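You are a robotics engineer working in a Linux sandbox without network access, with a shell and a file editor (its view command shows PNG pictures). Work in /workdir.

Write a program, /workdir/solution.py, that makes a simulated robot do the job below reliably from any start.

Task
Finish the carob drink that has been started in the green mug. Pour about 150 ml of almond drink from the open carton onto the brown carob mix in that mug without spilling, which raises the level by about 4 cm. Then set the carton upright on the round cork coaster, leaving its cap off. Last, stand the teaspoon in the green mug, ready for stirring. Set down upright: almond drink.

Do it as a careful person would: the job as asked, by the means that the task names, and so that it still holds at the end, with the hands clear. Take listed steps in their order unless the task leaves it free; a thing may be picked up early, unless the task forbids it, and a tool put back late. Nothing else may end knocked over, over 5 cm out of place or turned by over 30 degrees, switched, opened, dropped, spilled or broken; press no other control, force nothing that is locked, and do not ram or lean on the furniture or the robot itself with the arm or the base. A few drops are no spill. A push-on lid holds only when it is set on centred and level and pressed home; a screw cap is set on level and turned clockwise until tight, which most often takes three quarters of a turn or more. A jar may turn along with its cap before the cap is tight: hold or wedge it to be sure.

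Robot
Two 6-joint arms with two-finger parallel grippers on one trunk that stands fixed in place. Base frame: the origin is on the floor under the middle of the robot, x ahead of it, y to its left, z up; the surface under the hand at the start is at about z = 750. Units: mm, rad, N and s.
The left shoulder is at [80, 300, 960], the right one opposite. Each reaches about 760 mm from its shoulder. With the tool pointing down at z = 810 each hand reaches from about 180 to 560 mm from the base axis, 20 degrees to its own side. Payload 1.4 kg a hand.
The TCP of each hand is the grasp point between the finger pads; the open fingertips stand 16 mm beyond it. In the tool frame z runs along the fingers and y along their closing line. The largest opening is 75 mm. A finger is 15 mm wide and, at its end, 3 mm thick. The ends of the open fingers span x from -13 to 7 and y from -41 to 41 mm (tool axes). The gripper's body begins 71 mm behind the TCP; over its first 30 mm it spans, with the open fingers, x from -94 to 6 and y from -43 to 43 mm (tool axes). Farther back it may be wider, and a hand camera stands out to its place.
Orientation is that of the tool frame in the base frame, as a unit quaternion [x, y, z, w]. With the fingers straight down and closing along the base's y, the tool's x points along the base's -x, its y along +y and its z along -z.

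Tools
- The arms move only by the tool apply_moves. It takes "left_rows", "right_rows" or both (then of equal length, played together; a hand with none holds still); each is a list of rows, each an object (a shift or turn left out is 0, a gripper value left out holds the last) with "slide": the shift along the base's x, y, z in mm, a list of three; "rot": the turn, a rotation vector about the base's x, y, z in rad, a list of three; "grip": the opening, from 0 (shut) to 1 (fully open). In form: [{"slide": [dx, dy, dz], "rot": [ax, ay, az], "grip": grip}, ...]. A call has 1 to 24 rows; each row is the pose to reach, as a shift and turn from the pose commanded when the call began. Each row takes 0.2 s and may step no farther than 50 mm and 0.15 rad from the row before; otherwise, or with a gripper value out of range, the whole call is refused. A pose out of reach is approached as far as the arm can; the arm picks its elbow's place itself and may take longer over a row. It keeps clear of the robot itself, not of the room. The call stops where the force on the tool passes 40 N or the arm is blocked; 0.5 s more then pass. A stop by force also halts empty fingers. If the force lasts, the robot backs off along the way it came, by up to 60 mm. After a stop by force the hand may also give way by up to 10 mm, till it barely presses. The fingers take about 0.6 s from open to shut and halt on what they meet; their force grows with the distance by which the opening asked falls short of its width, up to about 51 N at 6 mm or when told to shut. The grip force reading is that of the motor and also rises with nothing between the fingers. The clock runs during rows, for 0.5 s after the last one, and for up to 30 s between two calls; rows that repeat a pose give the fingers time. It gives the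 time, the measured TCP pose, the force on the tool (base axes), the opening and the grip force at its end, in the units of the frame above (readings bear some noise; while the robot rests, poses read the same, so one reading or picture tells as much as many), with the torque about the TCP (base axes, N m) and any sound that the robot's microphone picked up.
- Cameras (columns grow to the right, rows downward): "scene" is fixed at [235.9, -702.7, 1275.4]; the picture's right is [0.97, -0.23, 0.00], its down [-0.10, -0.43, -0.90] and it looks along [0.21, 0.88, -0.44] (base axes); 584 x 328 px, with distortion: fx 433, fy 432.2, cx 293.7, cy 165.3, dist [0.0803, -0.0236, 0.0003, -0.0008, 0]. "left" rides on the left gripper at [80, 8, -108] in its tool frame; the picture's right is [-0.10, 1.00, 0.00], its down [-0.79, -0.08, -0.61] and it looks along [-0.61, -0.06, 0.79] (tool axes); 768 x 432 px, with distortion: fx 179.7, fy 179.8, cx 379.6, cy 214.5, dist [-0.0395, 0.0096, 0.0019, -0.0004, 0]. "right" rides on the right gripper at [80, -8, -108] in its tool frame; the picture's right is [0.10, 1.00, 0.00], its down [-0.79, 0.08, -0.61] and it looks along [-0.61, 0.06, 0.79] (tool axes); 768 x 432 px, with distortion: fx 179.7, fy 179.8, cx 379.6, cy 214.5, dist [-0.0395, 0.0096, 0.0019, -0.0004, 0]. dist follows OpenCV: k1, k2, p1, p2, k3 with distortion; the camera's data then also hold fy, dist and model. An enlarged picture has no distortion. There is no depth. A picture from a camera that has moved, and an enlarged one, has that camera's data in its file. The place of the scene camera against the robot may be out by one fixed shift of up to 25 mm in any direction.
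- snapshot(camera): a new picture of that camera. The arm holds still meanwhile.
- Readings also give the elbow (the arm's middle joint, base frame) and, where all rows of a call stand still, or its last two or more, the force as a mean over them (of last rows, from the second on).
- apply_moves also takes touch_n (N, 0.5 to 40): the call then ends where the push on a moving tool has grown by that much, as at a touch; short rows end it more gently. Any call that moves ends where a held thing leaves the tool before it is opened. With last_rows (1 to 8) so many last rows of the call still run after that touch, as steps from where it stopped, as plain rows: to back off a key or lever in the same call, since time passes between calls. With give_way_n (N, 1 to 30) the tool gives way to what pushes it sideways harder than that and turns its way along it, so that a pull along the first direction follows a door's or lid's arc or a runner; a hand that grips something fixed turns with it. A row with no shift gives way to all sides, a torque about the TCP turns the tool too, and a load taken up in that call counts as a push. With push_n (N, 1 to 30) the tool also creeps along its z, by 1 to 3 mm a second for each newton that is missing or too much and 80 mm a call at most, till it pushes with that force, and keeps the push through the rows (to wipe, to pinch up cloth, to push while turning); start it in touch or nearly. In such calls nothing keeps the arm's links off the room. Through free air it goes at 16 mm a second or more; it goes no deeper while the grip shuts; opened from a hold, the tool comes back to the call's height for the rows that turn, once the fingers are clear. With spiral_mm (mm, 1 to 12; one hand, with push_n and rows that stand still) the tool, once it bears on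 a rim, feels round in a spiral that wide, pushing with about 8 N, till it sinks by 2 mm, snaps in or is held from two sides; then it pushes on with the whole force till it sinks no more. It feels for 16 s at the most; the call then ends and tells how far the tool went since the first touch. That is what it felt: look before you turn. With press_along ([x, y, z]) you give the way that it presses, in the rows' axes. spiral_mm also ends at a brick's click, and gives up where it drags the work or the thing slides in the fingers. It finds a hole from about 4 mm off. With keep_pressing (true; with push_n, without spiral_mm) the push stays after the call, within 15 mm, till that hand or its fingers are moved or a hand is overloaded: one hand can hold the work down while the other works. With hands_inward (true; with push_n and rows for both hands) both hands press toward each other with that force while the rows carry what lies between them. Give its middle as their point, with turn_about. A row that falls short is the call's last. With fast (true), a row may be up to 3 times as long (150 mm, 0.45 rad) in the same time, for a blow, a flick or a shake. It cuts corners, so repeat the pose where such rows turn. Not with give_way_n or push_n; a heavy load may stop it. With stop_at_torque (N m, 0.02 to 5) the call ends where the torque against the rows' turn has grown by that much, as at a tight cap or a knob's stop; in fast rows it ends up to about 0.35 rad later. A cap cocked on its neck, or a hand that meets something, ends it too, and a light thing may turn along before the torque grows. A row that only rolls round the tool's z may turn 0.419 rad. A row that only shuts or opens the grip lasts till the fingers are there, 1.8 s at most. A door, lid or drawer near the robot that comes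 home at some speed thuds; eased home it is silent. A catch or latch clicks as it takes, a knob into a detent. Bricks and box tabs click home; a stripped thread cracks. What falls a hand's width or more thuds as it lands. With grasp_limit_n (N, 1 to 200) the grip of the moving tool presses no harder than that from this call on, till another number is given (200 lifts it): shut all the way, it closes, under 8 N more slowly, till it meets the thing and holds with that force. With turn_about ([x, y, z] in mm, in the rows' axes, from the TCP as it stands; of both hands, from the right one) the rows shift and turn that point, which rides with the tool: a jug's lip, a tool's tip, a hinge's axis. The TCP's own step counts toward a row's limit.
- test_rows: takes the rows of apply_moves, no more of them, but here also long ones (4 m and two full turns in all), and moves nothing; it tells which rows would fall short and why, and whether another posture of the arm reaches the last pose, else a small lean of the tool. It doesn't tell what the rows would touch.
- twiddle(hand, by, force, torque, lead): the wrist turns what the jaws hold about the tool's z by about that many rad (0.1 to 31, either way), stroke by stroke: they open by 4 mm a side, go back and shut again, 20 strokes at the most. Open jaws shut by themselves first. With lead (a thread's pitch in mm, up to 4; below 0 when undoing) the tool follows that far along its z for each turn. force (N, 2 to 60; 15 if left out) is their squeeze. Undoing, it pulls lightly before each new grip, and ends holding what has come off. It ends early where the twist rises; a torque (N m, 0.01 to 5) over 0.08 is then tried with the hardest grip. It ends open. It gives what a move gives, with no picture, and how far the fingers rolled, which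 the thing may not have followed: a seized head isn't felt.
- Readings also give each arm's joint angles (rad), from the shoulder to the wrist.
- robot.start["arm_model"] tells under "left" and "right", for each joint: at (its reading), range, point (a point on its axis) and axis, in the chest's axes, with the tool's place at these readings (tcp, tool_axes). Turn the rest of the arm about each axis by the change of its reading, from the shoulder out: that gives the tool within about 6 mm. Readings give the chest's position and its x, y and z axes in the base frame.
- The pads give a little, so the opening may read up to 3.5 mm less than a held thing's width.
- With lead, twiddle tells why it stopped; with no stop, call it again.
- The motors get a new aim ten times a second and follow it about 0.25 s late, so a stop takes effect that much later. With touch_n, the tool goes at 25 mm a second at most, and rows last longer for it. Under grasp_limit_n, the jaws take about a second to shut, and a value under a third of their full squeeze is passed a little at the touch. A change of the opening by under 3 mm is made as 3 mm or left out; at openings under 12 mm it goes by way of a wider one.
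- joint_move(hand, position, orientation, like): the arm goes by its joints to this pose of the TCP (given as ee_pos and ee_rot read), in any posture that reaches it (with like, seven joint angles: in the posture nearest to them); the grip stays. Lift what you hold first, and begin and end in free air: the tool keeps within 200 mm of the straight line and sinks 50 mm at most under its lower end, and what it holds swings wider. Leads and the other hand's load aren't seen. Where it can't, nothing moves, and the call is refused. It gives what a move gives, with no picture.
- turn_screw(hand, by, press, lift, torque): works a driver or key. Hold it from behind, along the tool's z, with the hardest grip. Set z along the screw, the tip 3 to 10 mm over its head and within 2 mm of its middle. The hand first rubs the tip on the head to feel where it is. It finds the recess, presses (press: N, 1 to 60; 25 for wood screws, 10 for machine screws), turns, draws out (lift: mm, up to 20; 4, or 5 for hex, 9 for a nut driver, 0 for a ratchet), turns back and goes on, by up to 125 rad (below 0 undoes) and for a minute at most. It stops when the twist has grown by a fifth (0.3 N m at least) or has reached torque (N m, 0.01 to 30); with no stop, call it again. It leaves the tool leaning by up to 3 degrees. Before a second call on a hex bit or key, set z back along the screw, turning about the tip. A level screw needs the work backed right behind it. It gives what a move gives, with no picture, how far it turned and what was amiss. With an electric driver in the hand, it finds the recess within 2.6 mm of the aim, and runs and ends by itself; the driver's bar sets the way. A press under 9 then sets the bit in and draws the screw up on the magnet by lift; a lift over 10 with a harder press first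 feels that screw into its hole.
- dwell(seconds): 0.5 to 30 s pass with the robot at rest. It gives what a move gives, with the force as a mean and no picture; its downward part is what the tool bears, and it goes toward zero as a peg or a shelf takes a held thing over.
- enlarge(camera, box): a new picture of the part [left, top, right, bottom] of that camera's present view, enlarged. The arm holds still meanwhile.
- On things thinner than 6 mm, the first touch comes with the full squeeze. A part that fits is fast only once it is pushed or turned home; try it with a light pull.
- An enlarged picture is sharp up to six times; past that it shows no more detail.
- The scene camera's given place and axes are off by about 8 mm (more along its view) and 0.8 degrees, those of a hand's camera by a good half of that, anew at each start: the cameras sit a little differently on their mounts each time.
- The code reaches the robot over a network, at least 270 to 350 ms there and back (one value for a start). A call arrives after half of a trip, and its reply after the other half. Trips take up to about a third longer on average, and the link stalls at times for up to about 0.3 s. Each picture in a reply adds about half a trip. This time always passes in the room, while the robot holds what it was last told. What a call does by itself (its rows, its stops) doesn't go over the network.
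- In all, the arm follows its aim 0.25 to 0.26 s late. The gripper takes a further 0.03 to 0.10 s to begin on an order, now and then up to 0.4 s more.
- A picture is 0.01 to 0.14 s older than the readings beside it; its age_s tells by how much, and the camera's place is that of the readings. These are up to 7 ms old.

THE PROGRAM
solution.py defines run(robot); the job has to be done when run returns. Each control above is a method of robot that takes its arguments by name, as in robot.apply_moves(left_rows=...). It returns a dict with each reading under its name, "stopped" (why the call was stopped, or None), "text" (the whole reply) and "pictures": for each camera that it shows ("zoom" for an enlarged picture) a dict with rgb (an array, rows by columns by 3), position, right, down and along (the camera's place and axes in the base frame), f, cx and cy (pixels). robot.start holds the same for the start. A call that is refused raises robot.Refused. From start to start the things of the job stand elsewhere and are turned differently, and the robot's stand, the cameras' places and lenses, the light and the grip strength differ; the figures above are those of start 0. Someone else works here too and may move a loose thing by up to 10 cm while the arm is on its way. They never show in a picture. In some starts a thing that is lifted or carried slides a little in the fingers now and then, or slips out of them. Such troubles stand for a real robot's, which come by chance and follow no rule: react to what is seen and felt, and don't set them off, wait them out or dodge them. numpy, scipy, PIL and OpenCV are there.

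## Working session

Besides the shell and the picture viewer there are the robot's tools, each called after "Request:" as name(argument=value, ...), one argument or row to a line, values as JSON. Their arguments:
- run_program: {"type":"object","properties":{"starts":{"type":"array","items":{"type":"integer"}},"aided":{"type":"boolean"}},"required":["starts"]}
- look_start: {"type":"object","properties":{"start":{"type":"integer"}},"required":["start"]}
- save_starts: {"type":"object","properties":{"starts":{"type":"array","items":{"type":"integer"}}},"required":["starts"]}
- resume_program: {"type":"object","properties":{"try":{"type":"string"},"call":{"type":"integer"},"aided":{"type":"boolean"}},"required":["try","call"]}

Start 0 reads:
clock: 0.0
left_ee_pos: [399.2, 301.2, 890.4]
left_ee_rot: [0.001, 1.0, 0.001, 0.005]
left_force: [0.1, -0.2, 0.4]
left_wrist_torque: [-0.09, 0.13, 0.04]
left_grip_width: 74.9
left_gripper_force: 0.1
left_joint angles: [-0.002, 0.461, 0.0, 1.613, 1.059, 1.573, -0.005]
left_elbow: [197.0, 300.1, 1196.9]
right_ee_pos: [398.7, -299.7, 885.6]
right_ee_rot: [-0.005, 1.0, -0.003, 0.005]
right_force: [-0.5, 0.9, -0.3]
right_wrist_torque: [0.0, 0.01, -0.01]
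right_grip_width: 74.9
right_gripper_force: 0.1
right_joint angles: [0.003, 0.463, 0.0, 1.628, 1.04, 1.576, -0.005]
right_elbow: [198.0, -299.1, 1196.1]
chest position: [-0.1, -0.0, 960.0]
chest axes: [[1.0, 0.0, 0.0], [0.0, 1.0, 0.0], [0.0, 0.0, 1.0]]
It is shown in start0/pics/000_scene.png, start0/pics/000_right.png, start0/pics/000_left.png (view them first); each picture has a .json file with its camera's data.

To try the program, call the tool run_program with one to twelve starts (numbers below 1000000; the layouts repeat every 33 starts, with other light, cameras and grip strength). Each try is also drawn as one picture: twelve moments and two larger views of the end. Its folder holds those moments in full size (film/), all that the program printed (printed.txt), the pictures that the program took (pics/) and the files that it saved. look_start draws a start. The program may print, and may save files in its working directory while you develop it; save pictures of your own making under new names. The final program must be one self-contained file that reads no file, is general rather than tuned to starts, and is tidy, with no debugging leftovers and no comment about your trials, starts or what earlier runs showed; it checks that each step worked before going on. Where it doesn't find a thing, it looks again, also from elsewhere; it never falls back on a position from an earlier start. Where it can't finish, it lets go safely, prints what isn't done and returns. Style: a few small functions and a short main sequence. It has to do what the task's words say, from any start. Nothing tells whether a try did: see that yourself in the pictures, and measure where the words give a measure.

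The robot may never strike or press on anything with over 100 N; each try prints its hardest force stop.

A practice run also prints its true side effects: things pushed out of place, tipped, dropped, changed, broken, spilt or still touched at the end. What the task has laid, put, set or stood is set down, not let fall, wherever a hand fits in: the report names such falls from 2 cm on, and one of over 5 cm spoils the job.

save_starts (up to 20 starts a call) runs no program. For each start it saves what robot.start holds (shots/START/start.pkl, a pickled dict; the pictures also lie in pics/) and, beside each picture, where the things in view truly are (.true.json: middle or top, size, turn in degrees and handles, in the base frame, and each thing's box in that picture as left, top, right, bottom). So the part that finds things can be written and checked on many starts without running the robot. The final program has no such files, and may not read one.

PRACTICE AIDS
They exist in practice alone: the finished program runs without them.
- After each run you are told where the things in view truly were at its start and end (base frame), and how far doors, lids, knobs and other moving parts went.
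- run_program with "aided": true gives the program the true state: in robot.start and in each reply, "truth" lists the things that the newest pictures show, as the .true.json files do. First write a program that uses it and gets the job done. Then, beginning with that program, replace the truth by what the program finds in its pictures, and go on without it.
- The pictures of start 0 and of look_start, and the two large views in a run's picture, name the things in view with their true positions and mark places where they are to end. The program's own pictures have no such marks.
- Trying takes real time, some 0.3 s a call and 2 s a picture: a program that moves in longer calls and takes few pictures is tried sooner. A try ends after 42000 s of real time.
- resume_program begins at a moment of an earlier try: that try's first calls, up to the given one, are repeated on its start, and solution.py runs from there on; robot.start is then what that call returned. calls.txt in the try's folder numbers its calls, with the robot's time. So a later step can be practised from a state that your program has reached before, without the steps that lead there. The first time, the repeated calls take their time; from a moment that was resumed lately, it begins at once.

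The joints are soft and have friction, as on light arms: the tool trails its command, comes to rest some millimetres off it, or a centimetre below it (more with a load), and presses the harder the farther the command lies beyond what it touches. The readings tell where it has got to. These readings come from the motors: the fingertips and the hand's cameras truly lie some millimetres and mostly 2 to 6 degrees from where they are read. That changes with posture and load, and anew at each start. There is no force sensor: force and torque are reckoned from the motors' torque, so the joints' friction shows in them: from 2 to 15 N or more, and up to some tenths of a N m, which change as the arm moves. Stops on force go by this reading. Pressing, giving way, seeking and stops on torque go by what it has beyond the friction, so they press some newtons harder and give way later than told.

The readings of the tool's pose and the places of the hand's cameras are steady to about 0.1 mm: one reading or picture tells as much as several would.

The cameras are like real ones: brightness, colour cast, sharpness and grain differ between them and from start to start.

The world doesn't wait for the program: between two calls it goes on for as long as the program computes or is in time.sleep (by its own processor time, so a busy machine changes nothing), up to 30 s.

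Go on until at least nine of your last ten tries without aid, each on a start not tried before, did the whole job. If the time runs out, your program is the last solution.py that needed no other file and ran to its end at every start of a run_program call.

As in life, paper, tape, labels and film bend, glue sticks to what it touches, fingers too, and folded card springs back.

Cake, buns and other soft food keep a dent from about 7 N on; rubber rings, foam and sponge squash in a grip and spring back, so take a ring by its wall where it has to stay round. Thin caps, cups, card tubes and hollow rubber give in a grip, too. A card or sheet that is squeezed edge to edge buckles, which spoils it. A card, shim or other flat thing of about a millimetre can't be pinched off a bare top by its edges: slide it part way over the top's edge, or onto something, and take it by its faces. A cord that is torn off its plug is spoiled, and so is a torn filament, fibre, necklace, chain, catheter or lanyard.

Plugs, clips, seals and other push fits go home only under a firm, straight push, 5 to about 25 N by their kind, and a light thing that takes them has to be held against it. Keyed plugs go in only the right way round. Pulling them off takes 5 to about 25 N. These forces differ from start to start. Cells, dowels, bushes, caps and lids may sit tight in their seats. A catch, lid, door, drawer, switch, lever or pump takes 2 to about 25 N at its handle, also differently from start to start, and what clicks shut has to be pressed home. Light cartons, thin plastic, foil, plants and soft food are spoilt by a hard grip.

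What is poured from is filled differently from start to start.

```bash
cd /workdir; ls -laR . | head -50; for f in start0/pics/*.json; do echo $f; cat $f; echo; done; nproc; free -g; python3 -c "import cv2, scipy, numpy; print(cv2.__version__, scipy.__version__, numpy.__version__)"; pip list 2>/dev/null
```

```text
.:
total 16
drwxr-xr-x  4 agent agent 4096 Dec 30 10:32 .
drwxr-xr-x 22 root  root  4096 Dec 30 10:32 ..
drwxr-xr-x  2 agent agent 4096 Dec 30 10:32 pics
drwxr-xr-x  3 agent agent 4096 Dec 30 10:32 start0

./pics:
total 8
drwxr-xr-x 2 agent agent 4096 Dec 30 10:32 .
drwxr-xr-x 4 agent agent 4096 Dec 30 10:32 ..

./start0:
total 12
drwxr-xr-x 3 agent agent 4096 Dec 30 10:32 .
drwxr-xr-x 4 agent agent 4096 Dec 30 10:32 ..
drwxr-xr-x 2 agent agent 4096 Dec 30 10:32 pics

./start0/pics:
total 1056
drwxr-xr-x 2 agent agent   4096 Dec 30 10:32 .
drwxr-xr-x 3 agent agent   4096 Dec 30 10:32 ..
-rw-r--r-- 1 agent agent    273 Jan  1  1970 000_left.json
-rw-r--r-- 1 agent agent 366684 Jan  1  1970 000_left.png
-rw-r--r-- 1 agent agent    275 Jan  1  1970 000_right.json
-rw-r--r-- 1 agent agent 393159 Jan  1  1970 000_right.png
-rw-r--r-- 1 agent agent    274 Jan  1  1970 000_scene.json
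-rw-r--r-- 1 agent agent 296849 Jan  1  1970 000_scene.png
start0/pics/000_left.json
{"position": [319.3, 309.2, 997.8], "right": [0.0994, 0.995, 0.0025], "down": [0.7793, -0.0794, 0.6216], "along": [0.6188, -0.0598, -0.7834], "f": 179.7, "cx": 379.6, "cy": 214.5, "fy": 179.8, "dist": [-0.0395, 0.0096, 0.0019, -0.0004, 0], "model": "radial", "age_s": 0.02}
start0/pics/000_right.json
{"position": [318.8, -308.0, 992.3], "right": [-0.1073, 0.9942, -0.006], "down": [0.7782, 0.0877, 0.6219], "along": [0.6188, 0.0621, -0.7831], "f": 179.7, "cx": 379.6, "cy": 214.5, "fy": 179.8, "dist": [-0.0395, 0.0096, 0.0019, -0.0004, 0], "model": "radial", "age_s": 0.034}
start0/pics/000_scene.json
{"position": [235.9, -702.7, 1275.4], "right": [0.9732, -0.23, 0.0], "down": [-0.1006, -0.4257, -0.8993], "along": [0.2068, 0.8752, -0.4374], "f": 433.0, "cx": 293.7, "cy": 165.3, "fy": 432.2, "dist": [0.0803, -0.0236, 0.0003, -0.0008, 0], "model": "radial", "age_s": 0.021}
2
               total        used        free      shared  buff/cache   available
Mem:               3           0           3           0           0           3
Swap:              0           0           0
4.12.0 1.16.1 2.3.5
```

View /workdir/start0/pics/000_scene.png

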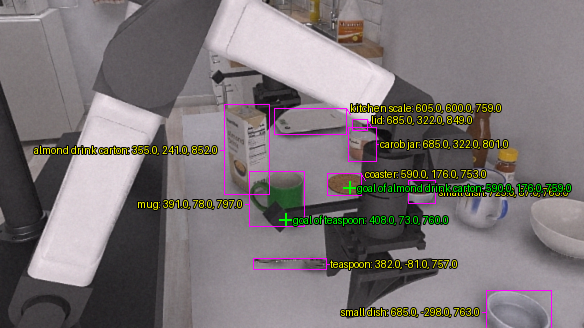

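View /workdir/start0/pics/000_right.png

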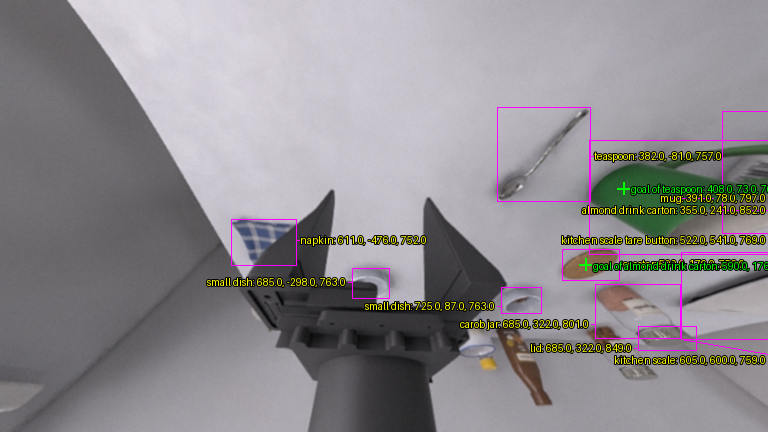

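View /workdir/start0/pics/000_left.png

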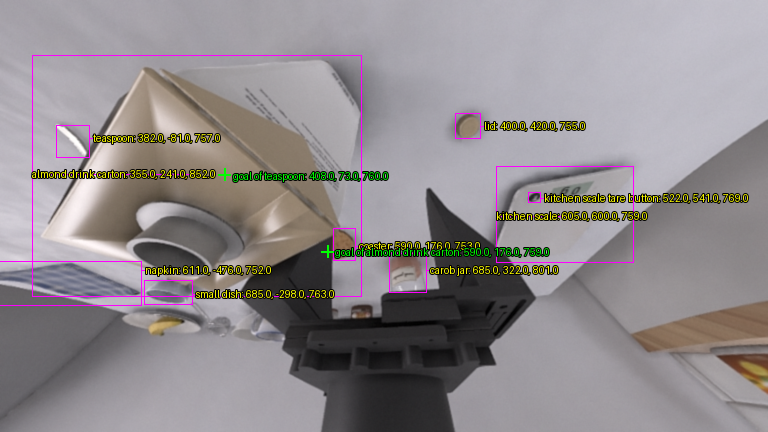

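Request:
save_starts(
  starts=[0,1,2,3,4,5,6,7,8,9,10,11,12,13,14,15,16,17,18,19],
)

```text
shots/0: start.pkl, pics/000_scene.true.json, pics/000_right.true.json, pics/000_left.true.json
shots/1: start.pkl, pics/000_scene.true.json, pics/000_right.true.json, pics/000_left.true.json
shots/2: start.pkl, pics/000_scene.true.json, pics/000_right.true.json, pics/000_left.true.json
shots/3: start.pkl, pics/000_scene.true.json, pics/000_right.true.json, pics/000_left.true.json
shots/4: start.pkl, pics/000_scene.true.json, pics/000_right.true.json, pics/000_left.true.json
shots/5: start.pkl, pics/000_scene.true.json, pics/000_right.true.json, pics/000_left.true.json
shots/6: start.pkl, pics/000_scene.true.json, pics/000_right.true.json, pics/000_left.true.json
shots/7: start.pkl, pics/000_scene.true.json, pics/000_right.true.json, pics/000_left.true.json
shots/8: start.pkl, pics/000_scene.true.json, pics/000_right.true.json, pics/000_left.true.json
shots/9: start.pkl, pics/000_scene.true.json, pics/000_right.true.json, pics/000_left.true.json
shots/10: start.pkl, pics/000_scene.true.json, pics/000_right.true.json, pics/000_left.true.json
shots/11: start.pkl, pics/000_scene.true.json, pics/000_right.true.json, pics/000_left.true.json
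shots/12: start.pkl, pics/000_scene.true.json, pics/000_right.true.json, pics/000_left.true.json
shots/13: start.pkl, pics/000_scene.true.json, pics/000_right.true.json, pics/000_left.true.json
shots/14: start.pkl, pics/000_scene.true.json, pics/000_right.true.json, pics/000_left.true.json
shots/15: start.pkl, pics/000_scene.true.json, pics/000_right.true.json, pics/000_left.true.json
shots/16: start.pkl, pics/000_scene.true.json, pics/000_right.true.json, pics/000_left.true.json
shots/17: start.pkl, pics/000_scene.true.json, pics/000_right.true.json, pics/000_left.true.json
shots/18: start.pkl, pics/000_scene.true.json, pics/000_right.true.json, pics/000_left.true.json
shots/19: start.pkl, pics/000_scene.true.json, pics/000_right.true.json, pics/000_left.true.json
```

```bash
cd /workdir; ls shots/0 shots/0/pics; cat shots/0/pics/000_scene.true.json; echo; cat shots/0/pics/000_left.true.json; echo; python3 -c "
import pickle
d=pickle.load(open('shots/0/start.pkl','rb'))
for k,v in d.items():
    if k=='pictures':
        for c,p in v.items(): print(c,{a:(b if a!='rgb' else b.shape) for a,b in p.items()})
    else: print(k,':',v)
"
```

```text
shots/0:
pics
start.pkl

shots/0/pics:
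000_left.json
000_left.png
000_left.true.json
000_right.json
000_right.png
000_right.true.json
000_scene.json
000_scene.png
000_scene.true.json
{"time_s": 0.0, "things": [{"name": "almond drink carton", "centre": [355.0, 241.0, 852.0], "size": [90.0, 61.0, 203.0], "yaw": -67.0, "tilt": 0, "foot_top_z": [750.0, 953.0], "box": [224, 104, 269, 194]}, {"name": "mug", "centre": [391.0, 78.0, 797.0], "size": [116.0, 78.0, 95.0], "yaw": 162.0, "tilt": 0, "foot_top_z": [750.0, 845.0], "handles": [[340.0, 95.0, 805.0]], "box": [249, 171, 304, 226]}, {"name": "coaster", "centre": [590.0, 176.0, 753.0], "size": [100.0, 100.0, 6.0], "yaw": 122.0, "tilt": 0, "foot_top_z": [750.0, 756.0], "box": [327, 173, 361, 195]}, {"name": "teaspoon", "centre": [382.0, -81.0, 757.0], "size": [140.0, 29.0, 14.0], "yaw": -23.0, "tilt": 0, "foot_top_z": [750.0, 764.0], "handles": [[364.0, -74.0, 757.0]], "box": [253, 258, 326, 269]}, {"name": "lid", "centre": [400.0, 420.0, 755.0], "size": [27.0, 27.0, 11.0], "yaw": -90.0, "tilt": 0, "foot_top_z": [750.0, 761.0]}, {"name": "lid", "centre": [685.0, 322.0, 849.0], "size": [61.0, 61.0, 15.0], "yaw": -75.0, "tilt": 0, "foot_top_z": [841.0, 856.0], "box": [352, 119, 367, 130]}, {"name": "kitchen scale tare button", "centre": [522.0, 541.0, 769.0], "handles": [[522.0, 541.0, 771.0]], "moves": "slides", "axis": [0.0, 0.0, -1.0], "now": -0.0, "shut_open": [0.0, 2.0]}, {"name": "carob jar", "centre": [685.0, 322.0, 801.0], "size": [72.0, 72.0, 103.0], "yaw": -75.0, "tilt": 0, "foot_top_z": [750.0, 853.0], "box": [348, 127, 376, 161]}, {"name": "napkin", "centre": [611.0, -476.0, 752.0], "corners": [[688.0, -407.0, 752.0], [539.0, -391.0, 751.0], [536.0, -549.0, 760.0], [679.0, -557.0, 752.0]], "top_z": 761.0, "own_corners": [[539.0, -391.0, 751.0], [536.0, -403.0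, 752.0], [544.0, -400.0, 753.0], [546.0, -399.0, 755.0]], "lies_open": 0.27}, {"name": "small dish", "centre": [685.0, -298.0, 763.0], "size": [85.0, 85.0, 26.0], "yaw": -90.0, "tilt": 0, "foot_top_z": [750.0, 776.0], "box": [486, 290, 551, 334]}, {"name": "kitchen scale", "centre": [605.0, 600.0, 759.0], "size": [170.0, 220.0, 18.0], "yaw": -87.0, "tilt": 0, "foot_top_z": [750.0, 768.0], "box": [274, 108, 346, 134]}, {"name": "small dish", "centre": [725.0, 87.0, 763.0], "size": [85.0, 85.0, 26.0], "yaw": -90.0, "tilt": 0, "foot_top_z": [750.0, 776.0], "box": [408, 180, 435, 203]}]}
{"time_s": 0.0, "things": [{"name": "almond drink carton", "centre": [355.0, 241.0, 852.0], "size": [90.0, 61.0, 203.0], "yaw": -67.0, "tilt": 0, "foot_top_z": [750.0, 953.0], "box": [32, 55, 361, 296]}, {"name": "mug", "centre": [391.0, 78.0, 797.0], "size": [116.0, 78.0, 95.0], "yaw": 162.0, "tilt": 0, "foot_top_z": [750.0, 845.0], "handles": [[340.0, 95.0, 805.0]]}, {"name": "coaster", "centre": [590.0, 176.0, 753.0], "size": [100.0, 100.0, 6.0], "yaw": 122.0, "tilt": 0, "foot_top_z": [750.0, 756.0], "box": [333, 228, 355, 260]}, {"name": "teaspoon", "centre": [382.0, -81.0, 757.0], "size": [140.0, 29.0, 14.0], "yaw": -23.0, "tilt": 0, "foot_top_z": [750.0, 764.0], "handles": [[364.0, -74.0, 757.0]], "box": [56, 125, 89, 157]}, {"name": "lid", "centre": [400.0, 420.0, 755.0], "size": [27.0, 27.0, 11.0], "yaw": -90.0, "tilt": 0, "foot_top_z": [750.0, 761.0], "box": [455, 113, 480, 138]}, {"name": "lid", "centre": [685.0, 322.0, 849.0], "size": [61.0, 61.0, 15.0], "yaw": -75.0, "tilt": 0, "foot_top_z": [841.0, 856.0]}, {"name": "kitchen scale tare button", "centre": [522.0, 541.0, 769.0], "handles": [[522.0, 541.0, 771.0]], "moves": "slides", "axis": [0.0, 0.0, -1.0], "now": -0.0, "shut_open":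 [0.0, 2.0], "box": [528, 192, 540, 202]}, {"name": "carob jar", "centre": [685.0, 322.0, 801.0], "size": [72.0, 72.0, 103.0], "yaw": -75.0, "tilt": 0, "foot_top_z": [750.0, 853.0], "box": [389, 253, 426, 292]}, {"name": "napkin", "centre": [611.0, -476.0, 752.0], "corners": [[688.0, -407.0, 752.0], [539.0, -391.0, 751.0], [536.0, -549.0, 760.0], [679.0, -557.0, 752.0]], "top_z": 761.0, "own_corners": [[539.0, -391.0, 751.0], [536.0, -403.0, 752.0], [544.0, -400.0, 753.0], [546.0, -399.0, 755.0]], "lies_open": 0.27, "box": [-23, 261, 141, 305]}, {"name": "small dish", "centre": [685.0, -298.0, 763.0], "size": [85.0, 85.0, 26.0], "yaw": -90.0, "tilt": 0, "foot_top_z": [750.0, 776.0], "box": [144, 280, 192, 304]}, {"name": "kitchen scale", "centre": [605.0, 600.0, 759.0], "size": [170.0, 220.0, 18.0], "yaw": -87.0, "tilt": 0, "foot_top_z": [750.0, 768.0], "box": [496, 166, 633, 262]}, {"name": "small dish", "centre": [725.0, 87.0, 763.0], "size": [85.0, 85.0, 26.0], "yaw": -90.0, "tilt": 0, "foot_top_z": [750.0, 776.0]}]}
stopped : None
text : clock: 0.0
left_ee_pos: [399.2, 301.2, 890.4]
left_ee_rot: [0.001, 1.0, 0.001, 0.005]
left_force: [0.1, -0.2, 0.4]
left_wrist_torque: [-0.09, 0.13, 0.04]
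left_grip_width: 74.9
left_gripper_force: 0.1
left_joint angles: [-0.002, 0.461, 0.0, 1.613, 1.059, 1.573, -0.005]
left_elbow: [197.0, 300.1, 1196.9]
right_ee_pos: [398.7, -299.7, 885.6]
right_ee_rot: [-0.005, 1.0, -0.003, 0.005]
right_force: [-0.5, 0.9, -0.3]
right_wrist_torque: [0.0, 0.01, -0.01]
right_grip_width: 74.9
right_gripper_force: 0.1
right_joint angles: [0.003, 0.463, 0.0, 1.628, 1.04, 1.576, -0.005]
right_elbow: [198.0, -299.1, 1196.1]
chest position: [-0.1, -0.0, 960.0]
chest axes: [[1.0, 0.0, 0.0], [0.0, 1.0, 0.0], [0.0, 0.0, 1.0]]
clock : 0.0
left_ee_pos : [399.2, 301.2, 890.4]
left_ee_rot : [0.001, 1.0, 0.001, 0.005]
left_force : [0.1, -0.2, 0.4]
left_wrist_torque : [-0.09, 0.13, 0.04]
left_grip_width : 74.9
left_gripper_force : 0.1
left_joint angles : [-0.002, 0.461, 0.0, 1.613, 1.059, 1.573, -0.005]
left_elbow : [197.0, 300.1, 1196.9]
right_ee_pos : [398.7, -299.7, 885.6]
right_ee_rot : [-0.005, 1.0, -0.003, 0.005]
right_force : [-0.5, 0.9, -0.3]
right_wrist_torque : [0.0, 0.01, -0.01]
right_grip_width : 74.9
right_gripper_force : 0.1
right_joint angles : [0.003, 0.463, 0.0, 1.628, 1.04, 1.576, -0.005]
right_elbow : [198.0, -299.1, 1196.1]
chest position : [-0.1, -0.0, 960.0]
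chest axes : [[1.0, 0.0, 0.0], [0.0, 1.0, 0.0], [0.0, 0.0, 1.0]]
scene {'position': array([ 235.9, -702.7, 1275.4]), 'right': array([ 0.9732, -0.23  ,  0.    ]), 'down': array([-0.1006, -0.4257, -0.8993]), 'along': array([ 0.2068,  0.8752, -0.4374]), 'f': 433.0, 'cx': 293.7, 'cy': 165.3, 'fy': 432.2, 'dist': array([ 0.0803, -0.0236,  0.0003, -0.0008,  0.    ]), 'model': 'radial', 'age_s': 0.021, 'rgb': (328, 584, 3)}
right {'position': array([ 318.8, -308. ,  992.3]), 'right': array([-0.1073,  0.9942, -0.006 ]), 'down': array([0.7782, 0.0877, 0.6219]), 'along': array([ 0.6188,  0.0621, -0.7831]), 'f': 179.7, 'cx': 379.6, 'cy': 214.5, 'fy': 179.8, 'dist': array([-0.0395,  0.0096,  0.0019, -0.0004,  0.    ]), 'model': 'radial', 'age_s': 0.034, 'rgb': (432, 768, 3)}
left {'position': array([319.3, 309.2, 997.8]), 'right': array([0.0994, 0.995 , 0.0025]), 'down': array([ 0.7793, -0.0794,  0.6216]), 'along': array([ 0.6188, -0.0598, -0.7834]), 'f': 179.7, 'cx': 379.6, 'cy': 214.5, 'fy': 179.8, 'dist': array([-0.0395,  0.0096,  0.0019, -0.0004,  0.    ]), 'model': 'radial', 'age_s': 0.02, 'rgb': (432, 768, 3)}
arm_model : {'left': {'at': [-0.00262, 0.46024, 0.0, 1.61303, 1.05854, 1.57184, -0.00454], 'range': [[-2.58309, 3.01942], [-1.53589, 2.05949], [0.0, 0.0], [0.03491, 3.05433], [-1.53589, 1.53589], [0.03491, 3.10669], [-2.05949, 2.05949]], 'point': [[60.0, 300.0, -40.9], [80.0, 300.0, 0.0], [80.0, 300.0, 0.0], [197.2, 300.3, 236.5], [440.8, 300.9, 171.1], [481.1, 301.0, 97.5], [441.9, 301.0, 61.8]], 'axis': [[0.0, 0.0, -1.0], [-0.0025, 1.0, 0.0], [0.0, 0.0, 0.0], [-0.0025, 1.0, 0.0], [-0.0025, 1.0, 0.0], [1.0, 0.0025, 0.0098], [-0.0098, -0.001, 1.0]], 'slides': [False, False, False, False, False, False, False], 'tcp': [399.2, 301.2, -69.6], 'tool_axes': [[-1.0, 0.002, -0.0098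], [0.002, 1.0, 0.001], [0.0098, 0.001, -1.0]]}, 'right': {'at': [0.00384, 0.46304, 0.0, 1.62822, 1.04004, 1.57568, -0.00593], 'range': [[-2.58309, 3.01942], [-1.53589, 2.05949], [0.0, 0.0], [0.03491, 3.05433], [-1.53589, 1.53589], [0.03491, 3.10669], [-2.05949, 2.05949]], 'point': [[60.0, -300.0, -40.9], [80.0, -299.9, 0.0], [80.0, -299.9, 0.0], [197.9, -299.5, 236.2], [440.3, -298.5, 166.4], [480.6, -298.4, 92.8], [441.4, -298.7, 57.1]], 'axis': [[0.0, 0.0, 1.0], [-0.0039, 1.0, 0.0], [0.0, 0.0, 0.0], [-0.0039, 1.0, 0.0], [-0.0039, 1.0, 0.0], [-0.9999, -0.0039, -0.0103], [0.0103, -0.0048, -0.9999]], 'slides': [False, False, False, False, False, False, False], 'tcp': [398.8, -299.8, -74.3], 'tool_axes': [[-0.9999, -0.0097, -0.0103], [-0.0097, 0.9999, -0.0049], [0.0103, -0.0048, -0.9999]]}}
```

Request:
save_starts(
  starts=[20,21,22,23,24,25,26,27,28,29,30,31,32],
)

```text
shots/20: start.pkl, pics/000_scene.true.json, pics/000_right.true.json, pics/000_left.true.json
shots/21: start.pkl, pics/000_scene.true.json, pics/000_right.true.json, pics/000_left.true.json
shots/22: start.pkl, pics/000_scene.true.json, pics/000_right.true.json, pics/000_left.true.json
shots/23: start.pkl, pics/000_scene.true.json, pics/000_right.true.json, pics/000_left.true.json
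shots/24: start.pkl, pics/000_scene.true.json, pics/000_right.true.json, pics/000_left.true.json
shots/25: start.pkl, pics/000_scene.true.json, pics/000_right.true.json, pics/000_left.true.json
shots/26: start.pkl, pics/000_scene.true.json, pics/000_right.true.json, pics/000_left.true.json
shots/27: start.pkl, pics/000_scene.true.json, pics/000_right.true.json, pics/000_left.true.json
shots/28: start.pkl, pics/000_scene.true.json, pics/000_right.true.json, pics/000_left.true.json
shots/29: start.pkl, pics/000_scene.true.json, pics/000_right.true.json, pics/000_left.true.json
shots/30: start.pkl, pics/000_scene.true.json, pics/000_right.true.json, pics/000_left.true.json
shots/31: start.pkl, pics/000_scene.true.json, pics/000_right.true.json, pics/000_left.true.json
shots/32: start.pkl, pics/000_scene.true.json, pics/000_right.true.json, pics/000_left.true.json
```

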